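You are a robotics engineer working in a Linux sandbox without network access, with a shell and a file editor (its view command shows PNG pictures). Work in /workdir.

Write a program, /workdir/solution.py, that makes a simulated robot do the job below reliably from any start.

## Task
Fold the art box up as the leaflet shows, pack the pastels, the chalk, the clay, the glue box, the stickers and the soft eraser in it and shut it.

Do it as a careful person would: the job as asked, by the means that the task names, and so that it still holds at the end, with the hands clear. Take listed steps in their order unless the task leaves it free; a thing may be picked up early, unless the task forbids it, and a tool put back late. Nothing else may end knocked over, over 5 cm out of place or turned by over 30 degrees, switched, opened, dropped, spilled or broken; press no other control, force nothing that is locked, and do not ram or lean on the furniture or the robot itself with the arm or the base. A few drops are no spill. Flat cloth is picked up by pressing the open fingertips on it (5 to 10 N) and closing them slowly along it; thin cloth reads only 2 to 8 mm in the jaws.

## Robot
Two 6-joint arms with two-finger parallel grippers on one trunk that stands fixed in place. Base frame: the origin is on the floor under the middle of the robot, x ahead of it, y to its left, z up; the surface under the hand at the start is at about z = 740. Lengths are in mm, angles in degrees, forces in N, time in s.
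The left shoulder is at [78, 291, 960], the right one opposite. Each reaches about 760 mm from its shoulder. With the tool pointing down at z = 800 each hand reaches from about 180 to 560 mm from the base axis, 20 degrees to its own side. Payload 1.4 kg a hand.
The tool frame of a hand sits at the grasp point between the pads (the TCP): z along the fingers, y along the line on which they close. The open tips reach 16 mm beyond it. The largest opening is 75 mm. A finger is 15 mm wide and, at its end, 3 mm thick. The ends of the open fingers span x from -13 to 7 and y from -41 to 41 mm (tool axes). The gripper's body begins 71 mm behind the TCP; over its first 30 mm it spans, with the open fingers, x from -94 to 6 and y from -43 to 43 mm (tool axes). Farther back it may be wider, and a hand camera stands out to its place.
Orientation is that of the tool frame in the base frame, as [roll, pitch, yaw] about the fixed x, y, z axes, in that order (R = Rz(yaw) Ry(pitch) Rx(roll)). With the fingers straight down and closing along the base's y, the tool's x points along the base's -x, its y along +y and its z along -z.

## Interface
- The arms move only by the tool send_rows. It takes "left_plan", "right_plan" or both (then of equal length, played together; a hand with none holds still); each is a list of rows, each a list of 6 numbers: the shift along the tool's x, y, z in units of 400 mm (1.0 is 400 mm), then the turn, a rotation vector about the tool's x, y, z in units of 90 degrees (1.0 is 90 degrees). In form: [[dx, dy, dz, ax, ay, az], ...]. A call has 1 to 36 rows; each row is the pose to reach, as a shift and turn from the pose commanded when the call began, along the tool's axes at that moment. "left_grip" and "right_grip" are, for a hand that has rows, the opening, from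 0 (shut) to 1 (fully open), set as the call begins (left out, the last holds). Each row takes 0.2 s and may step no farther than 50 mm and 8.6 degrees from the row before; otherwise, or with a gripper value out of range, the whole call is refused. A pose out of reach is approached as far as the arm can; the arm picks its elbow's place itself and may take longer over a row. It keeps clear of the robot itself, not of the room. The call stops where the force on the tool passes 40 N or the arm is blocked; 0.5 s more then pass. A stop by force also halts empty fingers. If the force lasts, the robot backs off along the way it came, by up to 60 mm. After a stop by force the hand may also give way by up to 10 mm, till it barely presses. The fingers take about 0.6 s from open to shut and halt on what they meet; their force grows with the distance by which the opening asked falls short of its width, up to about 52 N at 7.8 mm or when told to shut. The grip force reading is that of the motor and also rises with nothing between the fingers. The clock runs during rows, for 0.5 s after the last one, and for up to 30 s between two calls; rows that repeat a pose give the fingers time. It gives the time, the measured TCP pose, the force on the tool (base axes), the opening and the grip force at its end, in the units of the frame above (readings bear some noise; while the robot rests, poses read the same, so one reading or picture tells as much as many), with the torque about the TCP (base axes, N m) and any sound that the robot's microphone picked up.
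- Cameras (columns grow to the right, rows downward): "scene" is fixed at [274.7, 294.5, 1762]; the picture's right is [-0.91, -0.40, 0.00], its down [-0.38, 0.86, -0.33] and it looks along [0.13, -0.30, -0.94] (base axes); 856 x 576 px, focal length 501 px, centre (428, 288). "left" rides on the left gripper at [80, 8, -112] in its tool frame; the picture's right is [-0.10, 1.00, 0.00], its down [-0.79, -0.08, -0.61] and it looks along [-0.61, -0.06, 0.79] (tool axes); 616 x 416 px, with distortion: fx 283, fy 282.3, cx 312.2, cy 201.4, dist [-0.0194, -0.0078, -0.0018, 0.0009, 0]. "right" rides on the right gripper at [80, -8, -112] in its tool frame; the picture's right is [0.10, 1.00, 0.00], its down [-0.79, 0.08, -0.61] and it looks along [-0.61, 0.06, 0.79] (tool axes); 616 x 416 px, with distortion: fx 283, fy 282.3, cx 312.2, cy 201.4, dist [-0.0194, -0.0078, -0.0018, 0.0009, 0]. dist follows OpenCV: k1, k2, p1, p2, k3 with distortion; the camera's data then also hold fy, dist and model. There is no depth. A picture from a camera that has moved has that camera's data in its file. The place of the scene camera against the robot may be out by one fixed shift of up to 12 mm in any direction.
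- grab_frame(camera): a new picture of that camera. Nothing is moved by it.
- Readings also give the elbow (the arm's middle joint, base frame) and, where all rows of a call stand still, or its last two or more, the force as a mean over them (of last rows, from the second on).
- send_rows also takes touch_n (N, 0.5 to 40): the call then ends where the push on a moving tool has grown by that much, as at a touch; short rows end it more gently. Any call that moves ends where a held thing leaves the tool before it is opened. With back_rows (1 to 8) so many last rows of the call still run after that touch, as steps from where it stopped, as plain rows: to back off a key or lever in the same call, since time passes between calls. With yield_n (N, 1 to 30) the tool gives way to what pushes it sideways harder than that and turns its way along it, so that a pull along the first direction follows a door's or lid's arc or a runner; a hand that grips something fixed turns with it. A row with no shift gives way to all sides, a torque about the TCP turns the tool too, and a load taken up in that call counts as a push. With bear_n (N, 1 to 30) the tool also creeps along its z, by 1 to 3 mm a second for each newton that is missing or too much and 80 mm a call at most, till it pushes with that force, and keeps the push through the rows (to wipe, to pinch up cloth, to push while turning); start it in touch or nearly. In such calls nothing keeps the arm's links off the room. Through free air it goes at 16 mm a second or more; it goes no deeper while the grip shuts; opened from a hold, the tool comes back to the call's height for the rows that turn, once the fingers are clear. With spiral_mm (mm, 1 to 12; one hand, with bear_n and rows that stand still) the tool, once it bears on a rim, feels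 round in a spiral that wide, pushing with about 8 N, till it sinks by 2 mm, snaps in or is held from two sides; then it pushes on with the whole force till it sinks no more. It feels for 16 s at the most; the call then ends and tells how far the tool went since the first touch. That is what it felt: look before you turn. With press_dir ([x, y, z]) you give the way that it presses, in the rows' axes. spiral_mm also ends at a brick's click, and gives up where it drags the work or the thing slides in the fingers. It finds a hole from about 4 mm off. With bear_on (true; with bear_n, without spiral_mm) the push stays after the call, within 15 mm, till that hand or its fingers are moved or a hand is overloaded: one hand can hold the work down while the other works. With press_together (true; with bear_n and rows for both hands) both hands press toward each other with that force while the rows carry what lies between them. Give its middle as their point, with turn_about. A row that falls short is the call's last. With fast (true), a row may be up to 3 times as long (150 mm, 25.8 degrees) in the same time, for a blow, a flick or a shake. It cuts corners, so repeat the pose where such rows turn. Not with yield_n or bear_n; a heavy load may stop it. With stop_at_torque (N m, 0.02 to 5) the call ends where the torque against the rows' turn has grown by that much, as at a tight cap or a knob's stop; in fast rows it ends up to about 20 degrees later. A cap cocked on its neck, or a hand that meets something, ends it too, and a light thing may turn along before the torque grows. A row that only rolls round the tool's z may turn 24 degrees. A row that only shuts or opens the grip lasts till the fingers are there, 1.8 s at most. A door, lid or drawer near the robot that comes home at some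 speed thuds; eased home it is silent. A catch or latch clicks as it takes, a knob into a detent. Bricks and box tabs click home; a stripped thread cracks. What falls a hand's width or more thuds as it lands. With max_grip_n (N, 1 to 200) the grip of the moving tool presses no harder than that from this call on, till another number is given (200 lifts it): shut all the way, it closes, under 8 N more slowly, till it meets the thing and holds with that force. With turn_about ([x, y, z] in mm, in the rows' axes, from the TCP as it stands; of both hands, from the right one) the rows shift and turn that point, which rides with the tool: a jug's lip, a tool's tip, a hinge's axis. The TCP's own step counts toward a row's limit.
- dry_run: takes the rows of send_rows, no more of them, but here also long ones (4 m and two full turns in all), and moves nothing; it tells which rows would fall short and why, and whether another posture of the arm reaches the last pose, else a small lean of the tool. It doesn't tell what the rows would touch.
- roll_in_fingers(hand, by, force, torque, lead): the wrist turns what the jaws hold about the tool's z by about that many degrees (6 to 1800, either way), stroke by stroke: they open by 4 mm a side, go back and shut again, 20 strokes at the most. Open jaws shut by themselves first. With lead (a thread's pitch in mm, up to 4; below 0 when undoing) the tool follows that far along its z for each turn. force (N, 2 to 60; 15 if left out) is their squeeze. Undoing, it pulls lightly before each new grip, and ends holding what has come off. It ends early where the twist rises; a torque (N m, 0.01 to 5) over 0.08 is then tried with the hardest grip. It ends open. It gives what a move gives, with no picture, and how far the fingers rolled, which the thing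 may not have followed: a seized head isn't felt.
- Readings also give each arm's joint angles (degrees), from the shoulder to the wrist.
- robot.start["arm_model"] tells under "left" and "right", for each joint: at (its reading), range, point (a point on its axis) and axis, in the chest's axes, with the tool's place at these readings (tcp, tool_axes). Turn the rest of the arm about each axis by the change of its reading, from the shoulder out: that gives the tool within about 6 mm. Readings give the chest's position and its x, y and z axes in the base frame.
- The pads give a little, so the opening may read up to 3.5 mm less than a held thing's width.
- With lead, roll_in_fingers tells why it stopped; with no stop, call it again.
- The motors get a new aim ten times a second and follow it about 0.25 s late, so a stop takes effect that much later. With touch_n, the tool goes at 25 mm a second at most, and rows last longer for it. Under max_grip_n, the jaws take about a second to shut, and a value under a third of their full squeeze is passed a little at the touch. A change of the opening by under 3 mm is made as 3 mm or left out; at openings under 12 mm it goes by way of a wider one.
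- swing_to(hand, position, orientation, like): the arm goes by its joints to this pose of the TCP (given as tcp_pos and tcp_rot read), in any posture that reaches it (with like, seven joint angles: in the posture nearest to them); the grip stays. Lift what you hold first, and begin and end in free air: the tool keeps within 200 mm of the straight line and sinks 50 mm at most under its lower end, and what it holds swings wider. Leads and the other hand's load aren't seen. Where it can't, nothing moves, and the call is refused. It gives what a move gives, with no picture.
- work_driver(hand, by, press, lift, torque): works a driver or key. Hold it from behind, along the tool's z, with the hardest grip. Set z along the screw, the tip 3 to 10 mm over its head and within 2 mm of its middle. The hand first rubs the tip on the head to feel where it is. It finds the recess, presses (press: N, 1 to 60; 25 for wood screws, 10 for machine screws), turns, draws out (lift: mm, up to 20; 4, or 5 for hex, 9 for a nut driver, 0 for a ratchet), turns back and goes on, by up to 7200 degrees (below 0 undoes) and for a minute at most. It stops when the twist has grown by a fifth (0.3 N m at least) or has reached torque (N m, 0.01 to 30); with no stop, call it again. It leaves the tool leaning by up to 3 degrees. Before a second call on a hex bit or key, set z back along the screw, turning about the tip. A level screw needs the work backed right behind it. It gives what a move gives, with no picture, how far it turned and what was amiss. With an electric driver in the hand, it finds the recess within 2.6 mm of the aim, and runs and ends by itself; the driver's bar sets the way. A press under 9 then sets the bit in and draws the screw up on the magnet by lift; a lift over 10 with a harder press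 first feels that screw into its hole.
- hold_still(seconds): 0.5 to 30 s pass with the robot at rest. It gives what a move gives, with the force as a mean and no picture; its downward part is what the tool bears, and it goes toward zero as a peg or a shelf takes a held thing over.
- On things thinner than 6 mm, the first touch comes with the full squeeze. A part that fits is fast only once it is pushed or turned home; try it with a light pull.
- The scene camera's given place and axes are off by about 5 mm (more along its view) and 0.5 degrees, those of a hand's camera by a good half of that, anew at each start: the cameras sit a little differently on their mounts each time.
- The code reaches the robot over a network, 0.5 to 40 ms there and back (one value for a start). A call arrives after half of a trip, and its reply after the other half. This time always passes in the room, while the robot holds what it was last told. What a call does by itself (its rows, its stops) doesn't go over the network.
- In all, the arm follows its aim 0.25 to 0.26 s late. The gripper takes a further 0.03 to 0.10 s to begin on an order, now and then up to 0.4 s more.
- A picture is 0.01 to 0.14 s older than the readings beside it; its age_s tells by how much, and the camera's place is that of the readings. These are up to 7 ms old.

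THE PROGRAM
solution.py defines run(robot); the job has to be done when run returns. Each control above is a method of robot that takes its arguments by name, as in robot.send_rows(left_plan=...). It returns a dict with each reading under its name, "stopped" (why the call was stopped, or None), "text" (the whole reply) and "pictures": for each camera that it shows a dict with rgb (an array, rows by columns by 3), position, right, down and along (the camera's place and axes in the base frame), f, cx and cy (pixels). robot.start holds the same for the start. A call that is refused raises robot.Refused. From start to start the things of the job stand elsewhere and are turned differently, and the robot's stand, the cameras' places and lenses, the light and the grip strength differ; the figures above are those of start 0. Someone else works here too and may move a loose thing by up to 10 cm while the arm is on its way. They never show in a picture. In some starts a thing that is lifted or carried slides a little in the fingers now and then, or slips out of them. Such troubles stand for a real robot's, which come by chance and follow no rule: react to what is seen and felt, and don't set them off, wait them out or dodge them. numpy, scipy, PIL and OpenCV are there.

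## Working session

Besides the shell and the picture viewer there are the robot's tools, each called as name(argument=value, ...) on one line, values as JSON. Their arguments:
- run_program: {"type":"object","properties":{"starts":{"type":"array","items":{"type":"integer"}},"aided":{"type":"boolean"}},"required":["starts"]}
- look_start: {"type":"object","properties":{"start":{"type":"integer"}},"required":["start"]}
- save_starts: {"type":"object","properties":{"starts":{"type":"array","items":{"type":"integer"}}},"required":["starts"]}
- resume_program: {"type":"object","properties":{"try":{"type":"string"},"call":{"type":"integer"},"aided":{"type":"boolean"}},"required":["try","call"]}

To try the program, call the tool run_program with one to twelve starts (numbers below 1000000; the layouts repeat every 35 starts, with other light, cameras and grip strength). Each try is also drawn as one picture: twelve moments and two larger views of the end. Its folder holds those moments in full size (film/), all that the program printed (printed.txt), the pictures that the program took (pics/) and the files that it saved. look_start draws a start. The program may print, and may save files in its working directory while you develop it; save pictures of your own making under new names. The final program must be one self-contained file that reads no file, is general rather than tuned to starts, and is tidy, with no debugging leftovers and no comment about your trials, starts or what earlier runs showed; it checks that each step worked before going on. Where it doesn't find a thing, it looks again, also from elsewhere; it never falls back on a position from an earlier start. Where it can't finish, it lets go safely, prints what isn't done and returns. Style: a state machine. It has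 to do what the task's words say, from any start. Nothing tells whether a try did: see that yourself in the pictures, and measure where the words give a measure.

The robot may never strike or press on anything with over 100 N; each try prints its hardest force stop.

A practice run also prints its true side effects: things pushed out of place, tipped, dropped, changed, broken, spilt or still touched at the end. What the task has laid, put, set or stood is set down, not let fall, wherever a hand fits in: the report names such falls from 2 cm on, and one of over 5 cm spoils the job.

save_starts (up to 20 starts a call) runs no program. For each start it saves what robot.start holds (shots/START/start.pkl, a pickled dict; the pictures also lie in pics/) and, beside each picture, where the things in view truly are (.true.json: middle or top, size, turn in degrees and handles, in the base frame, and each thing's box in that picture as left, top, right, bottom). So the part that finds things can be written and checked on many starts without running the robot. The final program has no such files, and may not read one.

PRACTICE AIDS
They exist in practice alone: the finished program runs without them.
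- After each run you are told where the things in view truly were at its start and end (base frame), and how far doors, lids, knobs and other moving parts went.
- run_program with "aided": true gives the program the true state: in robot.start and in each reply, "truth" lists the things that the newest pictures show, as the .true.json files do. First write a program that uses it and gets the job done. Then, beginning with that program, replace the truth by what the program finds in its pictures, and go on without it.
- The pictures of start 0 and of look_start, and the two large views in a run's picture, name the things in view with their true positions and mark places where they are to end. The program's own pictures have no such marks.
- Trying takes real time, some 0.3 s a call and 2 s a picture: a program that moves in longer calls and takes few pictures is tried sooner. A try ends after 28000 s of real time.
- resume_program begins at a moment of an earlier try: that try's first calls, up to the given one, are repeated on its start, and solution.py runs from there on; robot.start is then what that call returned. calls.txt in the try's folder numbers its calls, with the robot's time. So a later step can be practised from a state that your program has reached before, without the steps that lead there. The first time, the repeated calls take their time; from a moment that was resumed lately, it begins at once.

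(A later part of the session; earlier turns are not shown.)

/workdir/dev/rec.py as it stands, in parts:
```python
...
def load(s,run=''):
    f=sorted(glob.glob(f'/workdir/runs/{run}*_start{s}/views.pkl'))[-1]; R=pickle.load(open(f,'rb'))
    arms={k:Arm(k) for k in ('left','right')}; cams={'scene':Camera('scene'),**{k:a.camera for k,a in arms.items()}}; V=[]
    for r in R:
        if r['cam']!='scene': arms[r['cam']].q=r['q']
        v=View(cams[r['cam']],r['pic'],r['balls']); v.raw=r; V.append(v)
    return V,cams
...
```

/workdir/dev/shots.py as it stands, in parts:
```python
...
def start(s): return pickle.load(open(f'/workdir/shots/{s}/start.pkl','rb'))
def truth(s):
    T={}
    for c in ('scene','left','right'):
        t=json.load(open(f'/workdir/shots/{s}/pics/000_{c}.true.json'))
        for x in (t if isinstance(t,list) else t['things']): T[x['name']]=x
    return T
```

```bash
cd /workdir; cat src/j_job.py; cat dev/harness2.py dev/mk2.py dev/mock.py dev/lib.py dev/show.py dev/rec.py dev/v4.py dev/v5.py dev/shots.py
```

```text
# ---------------------------------------------------------------- the job

class Job(Lookout):
    first = "survey"
    hold = None  # the right hand's pose in the box's frame while it holds the front wall

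    def follow(self, arm, path, opening=None, **options):
        """Moves through steps that are given in the box's frame."""
        self.go({arm: steps(path, self.box.floor)}, {} if opening is None else {arm: opening}, **options)

    def approach(self, arm, path, opening):
        self.travel(arm, self.box.floor @ steps(path)[0].pose, opening)

    def hold_down(self, path, opening):
        self.approach(self.left, path, opening)
        self.follow(self.left, path[1], wait=1)
        self.follow(self.left, path[2:], stride=5, wait=1)

    def lift_off(self, arm, height=60, opening=None):
        self.go({arm: [up(arm.pose, 5), up(arm.pose, height)]}, {} if opening is None else {arm: opening})

    def hook(self, path):
        self.approach(self.right, path, HOOK_OPENING)
        self.follow(self.right, path[1], wait=1)
        self.follow(self.right, path[2:4], stride=5, wait=1)
        self.follow(self.right, path[4:6], stride=5, wait=1)
        self.follow(self.right, path[6:], stride=8, turn=5)

    def hook_side(self):
        left, right = self.left, self.right
        self.look('start')
        self.travel(right, pose([300, -300, 900], aim(DOWN, [-1, 0, 0])))
        self.hold_down(press_path(126, 65, (0.33, -0.7), 18), 0)
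        self.hook(side_hook_path(-15))
        self.go({right: right.pose @ pose([0, 18, 0])}, {right: 0}, stride=5, wait=4)
        grip = inv(self.box.floor) @ right.pose
        self.follow(right, [about([101.5, 0, 0], Ry(turn)) @ grip for turn in (7, 14, 21, 29)], wait=1)
        self.follow(right, [about([101.5, 0, 0], Ry(turn)) @ grip for turn in (21, 14, 9)])
        self.lift_off(left, 30)
        self.go({left: pose([-60, 120, 130]) @ left.pose})
        return 'carry_blank'

    def carry_blank(self):
        right, work = self.right, on_table(400, -72, -10)

        def at(floor, angle, height):
            return up(self.box.but(floor, near=angle)['near'] @ pinch(24, 15, 28, 1), height)

        self.go({right: at(self.box.floor, 75, 45)})
        self.go({right: [at(work, 90, 30), at(work, 90, -2)]}, wait=1)
        self.go({right: [at(work, angle, -3) for angle in (100, 110, 120)]}, wait=1)
        self.go({right: [at(work, angle, -1) for angle in (105, 90, 75, 64)]}, wait=1)
        self.grip(right, 30, 4)
        self.box = self.box.but(work, near=62, far=20)
        self.go({right: right.goal @ pose([0, 0, -50])})
        self.travel(right, work @ tip_at([60, -120, 120], aim([0, 0.3, -1], [0, -1, 0])))
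        self.look('carried', 'near', 'far')
        self.hold_down(press_path(0, 78, (0.2, -0.7), 20), 60)
        return 'raise_sides'

    def raise_sides(self):
        for side in ('far', 'near'):
            way, back = side_push_paths(self.box, side)
            self.approach(self.right, way, 40)
            self.follow(self.right, way[1], wait=1)
            self.follow(self.right, way[2:], stride=8, wait=2)
            self.follow(self.right, back, stride=8)
            self.box = self.box.but(**{side: 89, side + '_front_ear': -38, side + '_back_ear': -38})
            self.look('side', side, side + '_front_ear', side + '_back_ear')
        return 'front_ears'

    def places(self):
        """Where the box could be put for a fold, each place with its worth: the nearer, the better."""
        here = self.box.floor
        if self.hold is None:
            return [(0, here)]
        grid = itertools.product(range(370, 471, 25), range(-130, 71, 25), range(-30, 46, 8))
        return [(0, here)] + [(-3 - gap(here, on_table(*p)) @ [0.02, 0.1], on_table(*p)) for p in grid]

    def choose(self, arm, ways):
        """Chooses one of some ways to do a step and a place for the box, and takes the box there."""
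        holder, options = self.other(arm), []
        costs, places = map(np.array, zip(*self.places()))
        for way in ways:
            slack = arm.solve(places[:, None] @ np.array([step.pose for step in way.path]))[1].min(1)
            if self.hold is not None:
                holds = np.array([box.floor @ self.hold for box in way.states[::4]])
                slack = np.minimum(slack, holder.solve(places[:, None] @ holds)[1].min(1))
            options += [(way.worth + costs[k], slack[k], places[k], way) for k in np.flatnonzero(slack > 2)]
        best = -99, None
        for worth, margin, place, way in sorted(options, key=lambda o: -o[0] - min(o[1], 12))[:1500]:
            if worth + min(margin, 12) <= best[0]:
                break
            for box, step, opening in list(zip(way.states, way.path, way.openings))[::-1]:
                box = box.but(place @ box.floor)
                other = None if self.hold is None else holder.solve(box.floor @ self.hold)[0]
                margin = min(margin, self.margin(arm, [place @ step.pose], opening, box, other)[0])
                if margin < 2 or worth + min(margin, 12) <= best[0]:
                    break
            else:
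                best = worth + min(margin, 12), (place, way)
        if best[1] is None:
            raise Trouble(f'the {arm.side} hand cannot reach its work')
        place, way = best[1]
        self.log('plan', round(best[0]), place[:2, 3], round(yaw_of(place)), way.path[1].pose[:3, 2] * 10, way.path[1].pose[:3, 0] * 10)
        if gap(place, self.box.floor).max() > 0.1:
            self.present(place)
        return way

    def fold(self, arm, panel, grips, courses):
        """Grips a panel, takes the box through a course and on through ease(its last state), and lets go."""
        way = self.choose(arm, [fold_way(panel, grip, *course) for grip in grips for course in courses])
        grip = inv(way.states[1][panel]) @ way.path[1].pose
        course = [box.but(self.box.floor @ box.floor) for box in way.states[1:-1]]
        if gap(course[0].floor, self.box.floor)[1] > 5:
            self.go({self.right: course[0].floor @ self.hold}, turn=4, wait=1)
            self.box = self.box.but(course[0].floor)
            self.look('tilted', panel, 'back')

        def both(states):
            paths = {arm: [box[panel] @ grip for box in states]}
            return paths if self.hold is None else {**paths, self.right: [box.floor @ self.hold for box in states]}

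        entry = self.box[panel] @ grip
        self.travel(arm, entry @ pose([0, 0, -FOLD_ENTRY]), FOLD_OPENING)
        self.go({arm: entry}, wait=1)
        self.go(both(course[:1]), {arm: 0}, wait=3)
        self.rep('grip', arm)
        self.go(both(course[1:13]), wait=1)
        self.rep('bent', arm); self.snap('bent', ('left', 'right'))
        self.go(both(course[13:]), wait=1)
        self.box = course[-1]
        self.grip(arm, 25, 3)
        self.go({arm: arm.goal @ pose([0, 0, -FOLD_ENTRY])})
        self.look('folded', panel, 'back')
        return course[12].angles[panel]

    def twist_ear(self, arm, ear):
        upward = 1 if self.box[ear][2, 1] > 0 else -1
        grips = [pinch(43, 7 * upward, slant * upward, camera) for slant in (78, 90, 105) for camera in (1, -1)]
        for _ in range(3):
            box = placed(self.box)
            now = box.angles[ear]
            courses = [((end - 158) / 2 - lead / 4, course(box.but(**{ear: now + lead}), {ear: end}, {ear: end / 2 + 6}))
                       for lead in (0, 10) for end in (158, 152, 100, 85, 70) if end > now + 45]
            if self.fold(arm, ear, grips, courses) > 150:
                break

    def front_ears(self):
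        for side in ('far', 'near'):
            self.twist_ear(self.right, side + '_front_ear')
        return 'raise_front'

    def raise_front(self):
        path = front_hook_path()
        self.hook(path)
        self.follow(self.right, [pose(shift) @ path[-1].pose for shift in ([0, -25, 0], [0, -50, 40])], stride=10)
        self.box = self.box.but(front=44)
        self.look('front', 'front')
        return 'roll_front'

    def roll_front(self):
        right, paths = self.right, roll_paths(self.box)
        self.approach(right, paths[0][0], 60)
        self.follow(right, paths[0][0][1])
        self.follow(right, paths[0][0][2:], stride=10)
        for path, opening in paths[1:]:
            self.follow(right, path, opening, stride=8)
        return 'lock_front'

    def lock_front(self):
        right = self.right
        self.heard = ''
        for _ in range(3):
            self.follow(right, [clamp_step(29, -13, 3, -78), clamp_step(29, -5, 3, -81)], 0, turn=2, wait=2, max_grip_n=200)
            self.rep('shut', right); self.snap('shut', ('left',))
            self.follow(right, clamp_step(29, 0), 0, turn=3, wait=4, max_grip_n=6)
            self.rep('light', right); self.snap('light', ('left',))
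            self.follow(right, clamp_step(36, 0, 14), stride=5, wait=2)
            self.rep('slid', right); self.snap('slid', ('left',))
            self.follow(right, clamp_step(36, -8, 12), turn=3, wait=1)
            self.rep('rock', right); self.snap('rock', ('left',))
            if 'click' in self.heard:
                break
        self.follow(right, clamp_step(38), turn=3)
        self.box = self.box.but(front=90, top=85, inner=95, near=90, far=90, near_front_ear=90, far_front_ear=90)
        self.grip(right, 30, max_grip_n=200)
        self.follow(right, up(clamp_step(38).pose, 70))
        self.look('rolled', 'front', 'top', 'inner')
        return 'take_tray'

    def present(self, place):
        """Slides the box to a place by its front wall, its back raised off the table."""
        lift = 12 if self.box.angles['back'] < 25 else 3
        self.travel(self.left, pose([330, 380, 960], FRONT_GRIP))
        self.go({self.right: [floor @ self.hold for floor in (tilted(self.box.floor, lift), tilted(place, lift), place)]},
                turn=5, wait=1)
        self.box = self.box.but(place)
        self.look('presented', 'back')

    def take_tray(self):
        left, right = self.left, self.right
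        self.hold = tip_at([0, -83.2, 18], FRONT_GRIP)
        self.approach(right, up(self.hold, 55), 36)
        self.follow(right, self.hold, wait=1)
        self.grip(right, 0)
        self.lift_off(left, 70)
        return 'back_ears'

    def back_ears(self):
        for side in ('near', 'far'):
            left, ear = self.left, side + '_back_ear'
            path = self.choose(left, [sweep_way(self.box, ear, lean, camera) for lean in (0, 15, 30) for camera in (1, -1)]).path
            self.approach(left, path, SWEEP_OPENING)
            self.follow(left, path[1], wait=1)
            self.follow(left, path[2:6], stride=12); self.rep('half', left); self.snap('half', ('left',))
            self.follow(left, path[6:-2], stride=12); self.rep('swept', left); self.snap('swept', ('left',))
            self.follow(left, path[-2], 0, stride=8, wait=2); self.rep('pinched', left); self.snap('pinched', ('left',))
            self.follow(left, path[-1], 40, stride=10)
            self.box = self.box.but(**{ear: 92})
            self.look('ear', ear)
        return 'raise_lid'

    def raise_lid(self):
        box = placed(self.box).but(back=0)
        courses = [(-abs(flap) / 10, course(box.but(tilted(box.floor, 14), back=-3), dict(back=92, flap=flap), dict(back=47, flap=0), box.floor)) for flap in (0, -10, 10)]
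        self.fold(self.left, 'flap', FLAP_GRIPS, courses)
        return 'fold_wings'

    def fold_wings(self):
        for side, way in (('near', -1), ('far', 1)):
            wing = side + '_wing'
            grips = [pinch(36, 48 * way, slant * way, camera) for slant in (45, 60, 80) for camera in (1, -1)]
            for _ in range(3):
                box = placed(self.box)
                courses = [(min(end - 151, 0) / 5 - abs(last - 40) / 10, course(box, {'back': last, wing: end}, {'back': 45, wing: end / 2 + 7}))
                           for last in (25, 47, 70) for end in (151, 110, 90) if end > 2 * box.angles[wing] + 10 or end > 150]
                if self.fold(self.left, wing, grips, courses) > 150:
                    break
        return 'fold_flap'

    def fold_flap(self):
        courses = [((end - 150) / 3 + last / 10, course(placed(self.box), dict(back=last, flap=end), dict(back=40, flap=end / 2 + 6)))
                   for end in (150, 140, 130, 120) for last in (10, 20, 35)]
        self.fold(self.left, 'flap', FLAP_GRIPS, courses)
        return 'shut_lid'
"""development only: truth-based look, checkpoints, snapshots"""
from lib import *
import glob,os,json,traceback
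CAL25={'left':[0.24,0.26,0.29,-0.64,1.06,-2.56],'right':[0.29,-0.18,0.8,-1.46,0.75,2.89]}
LOG=[None]
def log(*a):
    if LOG[0] is None: LOG[0]=open('log.txt','w')
    print(*a,file=LOG[0],flush=True)
NAME={'art box':'floor','art box left side':'near','art box right side':'far','art box left front ear':'near_front_ear','art box right front ear':'far_front_ear',
'art box left back ear':'near_back_ear','art box right back ear':'far_back_ear','art box front wall':'front','art box wall top':'top','art box inner wall':'inner','art box back wall':'back',
'art box lid':'lid','art box lid flap':'flap','art box left lid wing':'near_wing','art box right lid wing':'far_wing'}
SHORT={n:''.join(w[0] for w in n.split('_')) if '_' in n else n for n in PANELS}
class Count:
    def __init__(s,r,n): s.r=r; s.n=n; s.last=n; s.start=r.start; s.Refused=r.Refused
    def __getattr__(s,k):
        f=getattr(s.r,k)
        def g(**a):
            o=f(**a); s.n+=1
            if k!='grab_frame': s.last=s.n
            return o
        return g
def floor_from(T,prev):
    b=T.get('art box')
    if not b: return prev
    B=on_table(*b['centre'][:2],b['yaw']); P=[((0,0),b['centre'][:2])]
    if b['tilt']>2: return None
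    for n,t in T.items():
        k=NAME.get(n)
        if k in('near','far','front','back'): P.append((PANELS[k].hinge,t['pivot'][:2]))
        if k=='lid' and 'art box back wall' in T: P.append(((0,86.6+53.1*cos(T['art box back wall']['now'])),t['pivot'][:2]))
        if k=='flap' and 'art box back wall' in T and 'art box lid' in T:
            a=T['art box back wall']['now']; P.append(((0,86.6+53.1*cos(a)+163.1*cos(a+T['art box lid']['now'])),t['pivot'][:2]))
    if len(P)<3: return B
    a=np.array([complex(*p[0]) for p in P]); c=np.array([complex(*p[1]) for p in P]); z=np.sum((c-c.mean())*np.conj(a-a.mean())); z/=abs(z); o=c.mean()-z*a.mean()
    return on_table(o.real,o.imag,np.degrees(np.angle(z)))
class Dev:
    log=staticmethod(log); mock=False
    def note(s,r):
        super().note(r); s.t=r['time_s']
        extra=[l for l in r.get('text','').split('\n') if l and not l.startswith(('left','right','chest','time_s'))]
        if extra: log('   >>',extra)
        return r
    def go(s,paths,openings=(),**k):
        for a,p in paths.items():
            m=s.margin(a,[x.pose for x in steps(p)],dict(openings).get(a,a.opening),skip=PANELS).min()
            if m<3: log('  CLOSE',a.side,round(m),app(inv(s.box.floor)@steps(p)[-1].pose,TIP))
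        return super().go(paths,openings,**k)
    def route(s,a,g,w):
        r=super().route(a,g,w)
        if r[1]<0: log('  route',a.side,round(r[1]))
        return r
    def snap(s,tag,cams=('scene','left','right')):
        if s.mock: return {}
        seen={}; ims=[]; pics={}
        for c in cams:
            g=s.robot.grab_frame(camera=c); pics[c]=g['pictures'][c]
            for t in g.get('truth',[]): seen[t['name']]=t
        s.T.update(seen); Bt=floor_from(seen,None)
        for c,p in pics.items():
            im=p['rgb'][:,:,::-1]
            if c=='scene':
                C=(app(s.box.floor,[0,50,30])-p['position'])@np.c_[p['right'],p['down'],p['along']]; u,v=C[:2]/C[2]*p['f']+[p['cx'],p['cy']]; k=1.1*C[2]/p['f']
                im=cv2.warpAffine(im,np.array([[k,0,308-k*u],[0,k,208-k*v]]),(616,416),flags=cv2.INTER_CUBIC)
            ims.append(im)
        im=np.hstack(ims); cv2.putText(im,tag,(5,25),0,.8,(0,0,255),2); cv2.imwrite(f'snap_{s.n:02d}.png',im)
        ang={NAME[n]:t['now'] for n,t in seen.items() if 'now' in t and n in NAME}
        pickle.dump(dict(pics=pics,truth=seen,B=Bt,ang=ang,box=(s.box.floor,s.box.angles),tag=tag,arms={a.side:(a.q,a.reported,a.opening,a.offsets,a.mount) for a in (s.left,s.right)}),open(f'snap_{s.n:02d}.pkl','wb')); s.n+=1
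        b=seen.get('art box',{})
        log('SNAP',s.n-1,tag,'B',b.get('centre'),b.get('yaw'),'tilt',b.get('tilt'),' '.join(f"{SHORT[n]}={v:.0f}" for n,v in ang.items() if abs(v)>1.5 and abs(v-90)>1.2 or abs(v-s.box.angles[n])>3))
        return dict(floor=Bt,**ang)
    def look(s,tag='',*names): s.box=s.box.but(**s.snap(tag))
    def rep(s,tag,a,off=TIP):
        T=a.pose; B=s.box.floor; log(f'  {tag}: {a.side[0]} tip',app(inv(B)@T,off),'err',B[:3,:3].T@(app(T,off)-app(a.goal,off)),np.degrees(B[:3,:3].T@logr(T[:3,:3]@a.goal[:3,:3].T)),'F',B[:3,:3].T@a.force,'w',a.opening)
    def see(s,cam):
        balls=[a.kin.balls(a.q+a.offsets,a.opening) for a in (s.left,s.right)]; balls=[np.concatenate(p) for p in zip(*balls)]
        g=s.robot.grab_frame(camera=cam.name); p=g['pictures'][cam.name]; v=View(cam,p,balls)
        v.raw=dict(cam=cam.name,pic=p,balls=balls,q=v.q,truth=g.get('truth'),arms={a.side:(a.q,a.reported,a.command,a.opening) for a in (s.left,s.right)}); return v
    def record(s,views): pickle.dump([v.raw for v in views],open('views.pkl','wb'))
class DevJob(Dev,Job): pass
def launch(robot,stop=None,cls=DevJob):
    t=robot.start.get('time_s',0); ck=None; mock=type(robot).__name__=='Mock'
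    if t>0:
        best=min(glob.glob('/workdir/runs/*/k2_*.pkl'),key=lambda f:(round(abs(float(f.split('_')[-1][:-4])-t),1),-os.path.getmtime(f)))
        ck=pickle.load(open(best,'rb')); log('resume',best,t)
    if ck is None:
        j=cls(Count(robot,0)); j.T={}; state=j.first
    else:
        j=cls.__new__(cls); j.__dict__.update(ck['d']); j.robot=Count(robot,ck['n']); state=ck['state']
    j.n=0; j.mock=mock; robot_job[0]=j
    try:
        while state and state!=stop:
            t0=time.process_time(); state=getattr(j,state)()
            if not mock: pickle.dump(dict(d={k:v for k,v in j.__dict__.items() if k!='robot'},n=j.robot.last,state=state),open(f'k2_{state}_{j.t:.2f}.pkl','wb'))
            log(f'== {state} at call {j.robot.last}, {j.t:.0f} s, cpu {time.process_time()-t0:.1f}')
    except Exception:
        log(''.join(traceback.format_exc().splitlines(True)[3:]))
        if mock: raise
robot_job=[None]
"""mk2.py [stop] [from] [run]: offline reach check, then write the dev stub"""
import sys,os,glob,pickle,traceback
stop=sys.argv[1] if len(sys.argv)>1 and sys.argv[1]!='-' else None
open('/workdir/solution.py','w').write(f"import sys; sys.path.insert(0,'/workdir/dev')\nfrom harness2 import *\ndef run(robot): launch(robot,{stop!r})\n")
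from harness2 import *
import shots
class Mock:
    Refused=Exception
    def __init__(s,n): s.start=dict(shots.start(n)); s.start['truth']=list(shots.truth(n).values()); s.t=0; s.w={}
    def send_rows(s,**k):
        r=dict(stopped=None,text='heard: click')
        for n in ('left','right'):
            if n+'_grip' in k: s.w[n]=max(k[n+'_grip']*75,2)
        s.t+=.2*len(k.get('left_plan') or k['right_plan'])+.5; r['time_s']=s.t; return r
class MockJob(DevJob):
    def note(s,r):
        if 'left_tcp_pos' in r: return super().note(r)
        for a in (s.left,s.right): a.q=a.kin.inverse(a.goal)[0]-a.offsets; a.reported=a.kin.forward(a.q); a.opening=m.w.get(a.side,a.opening)
        s.t=r['time_s']; s.heard+='click'; return r
m=Mock(25); os.makedirs('/tmp/mock',exist_ok=True); os.chdir('/tmp/mock')
if len(sys.argv)>2:
    f=max(glob.glob(f'/workdir/runs/{sys.argv[3] if len(sys.argv)>3 else ""}*/k2_{sys.argv[2]}_*.pkl'),key=os.path.getmtime); ck=pickle.load(open(f,'rb')); os.utime(f)
    print('resume',f.split('/')[3],'call',ck['n']); m.start['time_s']=ck['d']['t']
try: launch(m,stop,MockJob); print(''.join(l for l in open('log.txt') if not l.startswith('  ') or any(k in l for k in ('CLOSE','route'))),'mock ok')
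except Exception: print(open('log.txt').read()[-1200:])
from base import *
import sys,json,importlib,os
class Mock:
    class Refused(Exception): pass
    def __init__(s,n):
        s.start=pickle.load(open(f'/workdir/shots/{n}/start.pkl','rb')); s.truth=json.load(open(f'/workdir/shots/{n}/pics/000_scene.true.json'))['things']
        s.start['truth']=s.truth; s.r=dict(s.start); s.r['text']=''
        s.T={h:pose(s.start[h+'_tcp_pos'],rpy(s.start[h+'_tcp_rot'])) for h in('left','right')}; s.K={h:Kin(s.start,h) for h in s.T}
    def rep(s):
        for h,T in s.T.items():
            q,m=s.K[h].ik(T); s.r[h+'_tcp_pos']=T[:3,3]; s.r[h+'_tcp_rot']=torpy(T[:3,:3]); s.r[h+'_joint angles']=np.insert(q,2,0)
        return dict(s.r)
    def swing_to(s,hand,position,orientation,like=None): s.T[hand]=pose(position,rpy(orientation)); return s.rep()
    def send_rows(s,**k):
        for h in s.T:
            if h+'_plan' in k:
                for r in k[h+'_plan']:
                    G=s.T[h]@pose(np.array(r[:3])*400,rotv(np.array(r[3:])*np.pi/2)); q,m=s.K[h].ik(G)
                    if m<0: print('row out of reach',h,q)
                if h+'_grip' in k: s.r[h+'_grip_width']=k[h+'_grip']*75
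                s.T[h]=G; s.r['time_s']+=len(k[h+'_plan'])*.2
        return s.rep()
    def hold_still(s,seconds): return s.rep()
    def grab_frame(s,camera): return dict(pictures=s.start['pictures'],truth=s.truth)
if __name__=='__main__':
    os.makedirs('/tmp/mock',exist_ok=True); os.chdir('/tmp/mock')
    try: importlib.import_module(sys.argv[1]).run(Mock(int(sys.argv[2]) if len(sys.argv)>2 else 25)); print('mock ok')
    except Exception as e:
        import traceback; print(''.join(traceback.format_exc().splitlines(True)[3:7])); print(open('log.txt').read()[-300:])
    open('/workdir/solution.py','w').write(f"import sys; sys.path.insert(0,'/workdir/dev')\nfrom {sys.argv[1]} import run\n")
"""development: all source parts in one namespace"""
import glob as _g, pickle, time
for _f in sorted(_g.glob('/workdir/src/*.py')): exec(compile(open(_f).read(),_f,'exec'))
np.set_printoptions(precision=1,suppress=True,linewidth=200)
import sys,glob,cv2,numpy as np,os
d=sorted(glob.glob('/workdir/runs/*'),key=lambda p:int(os.path.basename(p).split('_')[0]))[-1]
a=sys.argv[1:]
if a and not a[0].isdigit(): d=glob.glob('/workdir/runs/'+a[0][1:]+'*')[0]; a=a[1:]
f=sorted(glob.glob(d+'/snap_*.png'))
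if a: f=[f[int(i)] for i in a]
ims=[cv2.imread(x) for x in f]
if ims:
    w=max(i.shape[1] for i in ims); per=max(1,1900//w); ims=[np.pad(i,((0,0),(0,w-i.shape[1]),(0,0))) for i in ims]
    while len(ims)%per: ims.append(ims[0]*0)
    m=np.vstack([np.hstack(ims[i:i+per]) for i in range(0,len(ims),per)]); s=min(1,1500/m.shape[1],1600/m.shape[0])
    cv2.imwrite('/tmp/a.png',cv2.resize(m,None,fx=s,fy=s,interpolation=cv2.INTER_AREA))
if not a: print(open(d+'/log.txt').read())
from lib import *
import glob,shots
def load(s,run=''):
    f=sorted(glob.glob(f'/workdir/runs/{run}*_start{s}/views.pkl'))[-1]; R=pickle.load(open(f,'rb'))
    arms={k:Arm(k) for k in ('left','right')}; cams={'scene':Camera('scene'),**{k:a.camera for k,a in arms.items()}}; V=[]
    for r in R:
        if r['cam']!='scene': arms[r['cam']].q=r['q']
        v=View(cams[r['cam']],r['pic'],r['balls']); v.raw=r; V.append(v)
    return V,cams
def mosaic(V):
    return np.dstack([from_above(V,[v.raw['pic']['rgb'][...,c].astype('f') for v in V])[0] for c in (2,1,0)])[::-1,::-1].clip(0,255).astype(np.uint8)
def gray(a): return np.dstack([(a[::-1,::-1]*255).clip(0,255).astype(np.uint8)]*3)
def draw(v,box=None,blocks=()):
    im=(v.raw['pic']['rgb'][:,:,::-1]*(0.6+0.4*v.free[...,None])).astype(np.uint8)
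    if box is not None:
        for p in visible_edges(box,v).pixels: cv2.circle(im,tuple((p*16).astype(int)),14,(0,0,255),-1,cv2.LINE_AA,4)
    for b in blocks:
        h=cv2.convexHull((v.project(b.corners()).clip(-3000,3000)*16).astype(np.int32)); cv2.polylines(im,[h],True,(0,255,0),1,cv2.LINE_AA,4)
    return im
def sheet(ims,per,size=None,f='/tmp/a.png'):
    size=size or ims[0].shape[1::-1]; ims=[cv2.resize(i,size,interpolation=cv2.INTER_AREA) for i in ims]
    while len(ims)%per: ims.append(ims[0]*0)
    cv2.imwrite(f,np.vstack([np.hstack(ims[i:i+per]) for i in range(0,len(ims),per)]))
from rec import *
import sys
ims=[]
for s in map(int,sys.argv[1:]):
    A,c=load(s); V=A[:11]; T=shots.truth(s%35); t=time.time(); box=find_blank(V); tb=T['art box']
    def err(): return (box.floor[:2,3]-tb['centre'][:2],round(wrap(yaw_of(box.floor)-tb['yaw']),1))
    print(s,err(),[round(swivel(box,v,9)[1]) for v in V],time.time()-t)
    for d,W in ((9,V),(4,V),(2,A)):
        box,good=calibrate(box,W,d); print('  ',len(good),len(W),err(),c['left'].arm.offsets,c['left'].mount,c['right'].arm.offsets,c['right'].mount,c['scene'].mount,round(time.time()-t))
    print('  ',' '.join('%d/%d'%support(box,[v],radius=2) for v in A))
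    B={n:find_thing(n,A) for n in THINGS}; print('  ',[(n[:4],b and (*(b.pose[:2,3]-T[n]['centre'][:2]).round().astype(int).tolist(),round(wrap(yaw_of(b.pose)-T[n]['yaw'],90 if n=='stickers' else 180)),b.size[2])) for n,b in B.items() if n in T],round(time.time()-t))
    tab=Table(A,box,[b for b in B.values() if b]); print('  ',tab.pose[:2,3],yaw_of(tab.pose),tab.walls,round(time.time()-t))
    P=np.dstack([GRID,np.full(GRID.shape[:2],750)]); m=mosaic(A).copy(); r=tab.room(P,0)[::-1,::-1]; m[r<=0]//=2; m[(r<=0),2]+=100; m[abs(tab.depth(P))[::-1,::-1]<2.5]=(0,255,0); ims.append(m)
sheet(ims,3,(615,322))
"""tracker on recorded snaps of start 25"""
from rec import *
import sys,os
if not os.path.exists('/tmp/cal25.pkl'):
    A,c=load(25,'038'); box=find_blank(A[:11]); calibrate(box,A,2); pickle.dump(c,open('/tmp/cal25.pkl','wb'))
c=pickle.load(open('/tmp/cal25.pkl','rb'))
def views(run,n):
    d=pickle.load(open(f'/workdir/runs/{run}_start25/snap_{n:02d}.pkl','rb')); B=[]
    for k in ('left','right'):
        a=c[k].arm; a.q=d['arms'][k][0]; B.append(a.kin.balls(a.q+a.offsets,d['arms'][k][2]))
    B=[np.concatenate(p) for p in zip(*B)]; V=[]
    for k,p in d['pics'].items(): v=View(c[k],p,B); v.raw=dict(pic=p); V.append(v)
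    return V,d
ims=[]; FL=np.array([4,4,.3,.2,.2,1.5])
for run,n,unknown in (('035',1,dict(near=range(0,120,3))),('035',3,dict(near=range(0,120,3))),('035',7,dict(near_front_ear=range(-40,130,3))),('035',10,dict(front=range(0,100,3))),('037',3,dict(near_back_ear=range(-40,130,3))),('037',12,dict(back=range(0,70,5),lid=range(-40,30,5))),('037',14,dict(back=range(0,70,5),lid=range(-40,30,5)))):
    V,d=views(run,n); box=Box(d['B'],{**d['box'][1],**d['ang']}); true=box; box=box.but(box.floor@twist([5,-4,0,0,0,1.5]),**{k:40 if k!='lid' else 0 for k in unknown}); t=time.time()
    known=~np.any([CARRIES[k] for k in unknown],0)
    box=refine(box,V,{'floor':FL},(12,8,5,3),panels=known).box
    box=seek(box,V,unknown); sk={k:box.angles[k] for k in unknown}
    f=refine(box,V,{'floor':FL/2,**{k:2 for k in NAMES[1:]},**{k:6 for k in unknown}},(6,4,3,2)); box=f.box
    print(run,n,untwist(inv(true.floor)@box.floor),sk,{k:(round(box.angles[k]),round(true.angles[k]),round(f.spread[k],1)) for k in NAMES[1:] if k in unknown or abs(box.angles[k]-true.angles[k])>2},['%d/%d'%support(box,[v]) for v in V],round(time.time()-t,1))
    if n in (10,12,14): ims+=[draw(v,box)[80:496,120:736] if not v.camera.arm else draw(v,box) for v in V]
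sheet(ims,3)
import pickle,json
def start(s): return pickle.load(open(f'/workdir/shots/{s}/start.pkl','rb'))
def truth(s):
    T={}
    for c in ('scene','left','right'):
        t=json.load(open(f'/workdir/shots/{s}/pics/000_{c}.true.json'))
        for x in (t if isinstance(t,list) else t['things']): T[x['name']]=x
    return T
```

```bash
cd /workdir; python3 - <<'E'
import pickle,numpy as np
s=pickle.load(open('shots/25/start.pkl','rb'))
for k,v in s.items():
    if k=='pictures':
        for c,p in v.items(): print(c,{a:(b if a!='rgb' else b.shape) for a,b in p.items()})
    elif k=='arm_model': print(k,'...')
    else: print(k,repr(v)[:150])
import sys; sys.path.insert(0,'dev'); import shots
T=shots.truth(25); print(list(T)); print(T['pastels']); print([ (n,t) for n,t in T.items() if 'leaf' in n])
E
cat runs/038_start25/calls.txt | head -20; ls -la --time-style=full-iso runs/038_start25 runs/038_start14 runs/038_start8 | head -40; du -sh runs; df -h /workdir | tail -1
```

```text
stopped None
text 'time_s: 0.0\nleft_tcp_pos: [277.2, 438.3, 994.3]\nleft_tcp_rot: [179.1, -0.2, -179.9]\nleft_wrist_force: [-0.2, 0.1, -0.4]\nleft_wrist_torque: [0.07,
time_s 0.0
left_tcp_pos [277.2, 438.3, 994.3]
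left_tcp_rot [179.1, -0.2, -179.9]
left_wrist_force [-0.2, 0.1, -0.4]
left_wrist_torque [0.07, 0.0, -0.02]
left_grip_width 75.0
left_grasp_force 0.1
left_joint angles [-27.4, 4.9, 0.0, 96.3, 78.6, 90.9, -27.3]
left_elbow [97.9, 318.8, 1223.0]
right_tcp_pos [349.8, -181.6, 950.7]
right_tcp_rot [179.7, -0.2, -180.0]
right_wrist_force [-0.5, -0.1, -0.3]
right_wrist_torque [0.01, 0.0, -0.04]
right_grip_width 75.0
right_grasp_force 0.1
right_joint angles [19.4, 18.4, 0.0, 89.8, 71.9, 89.7, 19.4]
right_elbow [157.0, -265.9, 1210.1]
chest position [0.0, -0.0, 960.0]
chest axes [[1.0, -0.0004, 0.0], [0.0004, 1.0, 0.0], [0.0, 0.0, 1.0]]
scene {'position': array([ 100. ,  180.7, 1774.6]), 'right': array([-0.4671, -0.8842,  0.    ]), 'down': array([-0.8057,  0.4256, -0.4119]), 'along': array([ 0.3642, -0.1924, -0.9112]), 'f': 679.1, 'cx': 428.0, 'cy': 288.0, 'age_s': 0.104, 'rgb': (576, 856, 3)}
right {'position': array([ 269.3, -189.5, 1062.9]), 'right': array([-0.0961,  0.9954,  0.0046]), 'down': array([0.7901, 0.0735, 0.6085]), 'along': array([ 0.6054,  0.0622, -0.7936]), 'f': 283.0, 'cx': 312.2, 'cy': 201.4, 'fy': 282.3, 'dist': array([-0.0194, -0.0078, -0.0018,  0.0009,  0.    ]), 'model': 'radial', 'age_s': 0.098, 'rgb': (416, 616, 3)}
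left {'position': array([ 195.8,  443.5, 1105.3]), 'right': array([0.0965, 0.9952, 0.0156]), 'down': array([ 0.7894, -0.0861,  0.6077]), 'along': array([ 0.6062, -0.0464, -0.794 ]), 'f': 283.0, 'cx': 312.2, 'cy': 201.4, 'fy': 282.3, 'dist': array([-0.0194, -0.0078, -0.0018,  0.0009,  0.    ]), 'model': 'radial', 'age_s': 0.084, 'rgb': (416, 616, 3)}
arm_model ...
['art box', 'pastels', 'art box inside', 'chalk', 'clay', 'glue box', 'stickers', 'soft eraser', 'art box left front ear', 'art box left side', 'art box front wall', 'art box wall top', 'art box inner wall', 'art box left back ear', 'art box back wall', 'art box right front ear']
{'name': 'pastels', 'centre': [312.0, 308.0, 748.0], 'size': [92.0, 54.0, 17.0], 'yaw': 93.0, 'tilt': 0, 'foot_top_z': [740.0, 757.0]}
[]
1 0.8 s swing_to
2 1.5 s swing_to
3 3.4 s send_rows
4 5.1 s send_rows
5 5.1 s grab_frame
6 5.2 s grab_frame
7 5.3 s grab_frame
8 7.1 s send_rows
9 8.8 s send_rows
10 8.8 s grab_frame
11 8.9 s grab_frame
12 11.1 s send_rows
13 13.2 s send_rows
14 13.2 s grab_frame
15 13.3 s grab_frame
16 13.3 s grab_frame
17 15.8 s send_rows
18 18.1 s send_rows
19 18.1 s grab_frame
20 18.2 s grab_frame
runs/038_start14:
total 11456
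drwxr-xr-x  4 agent agent     4096 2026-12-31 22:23:02.001744613 +0000 .
drwxr-xr-x 40 agent agent     4096 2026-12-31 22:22:38.441743751 +0000 ..
-rw-r--r--  1 agent agent      409 1970-01-01 00:00:00.000000000 +0000 calls.txt
drwxr-xr-x  2 agent agent     4096 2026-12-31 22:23:01.989744612 +0000 film
-rw-r--r--  1 agent agent  1028778 1970-01-01 00:00:00.000000000 +0000 film.png
-rw-r--r--  1 agent agent      204 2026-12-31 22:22:57.713621729 +0000 log.txt
drwxr-xr-x  2 agent agent     4096 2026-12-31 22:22:55.424176446 +0000 pics
-rw-r--r--  1 agent agent        0 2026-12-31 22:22:38.751977329 +0000 printed.txt
-rw-r--r--  1 agent agent      111 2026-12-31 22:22:38.447474658 +0000 solution.py
-rw-r--r--  1 agent agent 10666004 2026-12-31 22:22:55.513744375 +0000 views.pkl

runs/038_start25:
total 24540
drwxr-xr-x  4 agent agent     4096 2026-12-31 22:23:49.557746351 +0000 .
drwxr-xr-x 40 agent agent     4096 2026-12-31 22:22:38.441743751 +0000 ..
-rw-r--r--  1 agent agent     1105 1970-01-01 00:00:00.000000000 +0000 calls.txt
drwxr-xr-x  2 agent agent     4096 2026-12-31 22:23:49.541746350 +0000 film
-rw-r--r--  1 agent agent  1556949 1970-01-01 00:00:00.000000000 +0000 film.png
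-rw-r--r--  1 agent agent   446631 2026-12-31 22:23:44.655784701 +0000 k2_hook_side_83.70.pkl
-rw-r--r--  1 agent agent       39 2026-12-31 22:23:44.656286401 +0000 log.txt
drwxr-xr-x  2 agent agent     4096 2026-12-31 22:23:42.763539494 +0000 pics
-rw-r--r--  1 agent agent        0 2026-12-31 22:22:38.597432609 +0000 printed.txt
-rw-r--r--  1 agent agent      111 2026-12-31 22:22:38.280906318 +0000 solution.py
-rw-r--r--  1 agent agent 23085400 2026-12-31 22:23:44.637746171 +0000 views.pkl

runs/038_start8:
total 11520
drwxr-xr-x  4 agent agent     4096 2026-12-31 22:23:01.877744608 +0000 .
drwxr-xr-x 40 agent agent     4096 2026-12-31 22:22:38.441743751 +0000 ..
-rw-r--r--  1 agent agent      409 1970-01-01 00:00:00.000000000 +0000 calls.txt
drwxr-xr-x  2 agent agent     4096 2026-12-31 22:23:01.865744608 +0000 film
-rw-r--r--  1 agent agent  1099615 1970-01-01 00:00:00.000000000 +0000 film.png
-rw-r--r--  1 agent agent      204 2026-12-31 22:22:57.739884368 +0000 log.txt
drwxr-xr-x  2 agent agent     4096 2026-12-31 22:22:55.714632858 +0000 pics
-rw-r--r--  1 agent agent        0 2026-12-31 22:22:38.162720415 +0000 printed.txt
-rw-r--r--  1 agent agent      111 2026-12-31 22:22:37.876082572 +0000 solution.py
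-rw-r--r--  1 agent agent 10665976 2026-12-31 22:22:55.777744385 +0000 views.pkl
1.4G	runs
/dev/vda        252G  3.1G   79G   4% /
```

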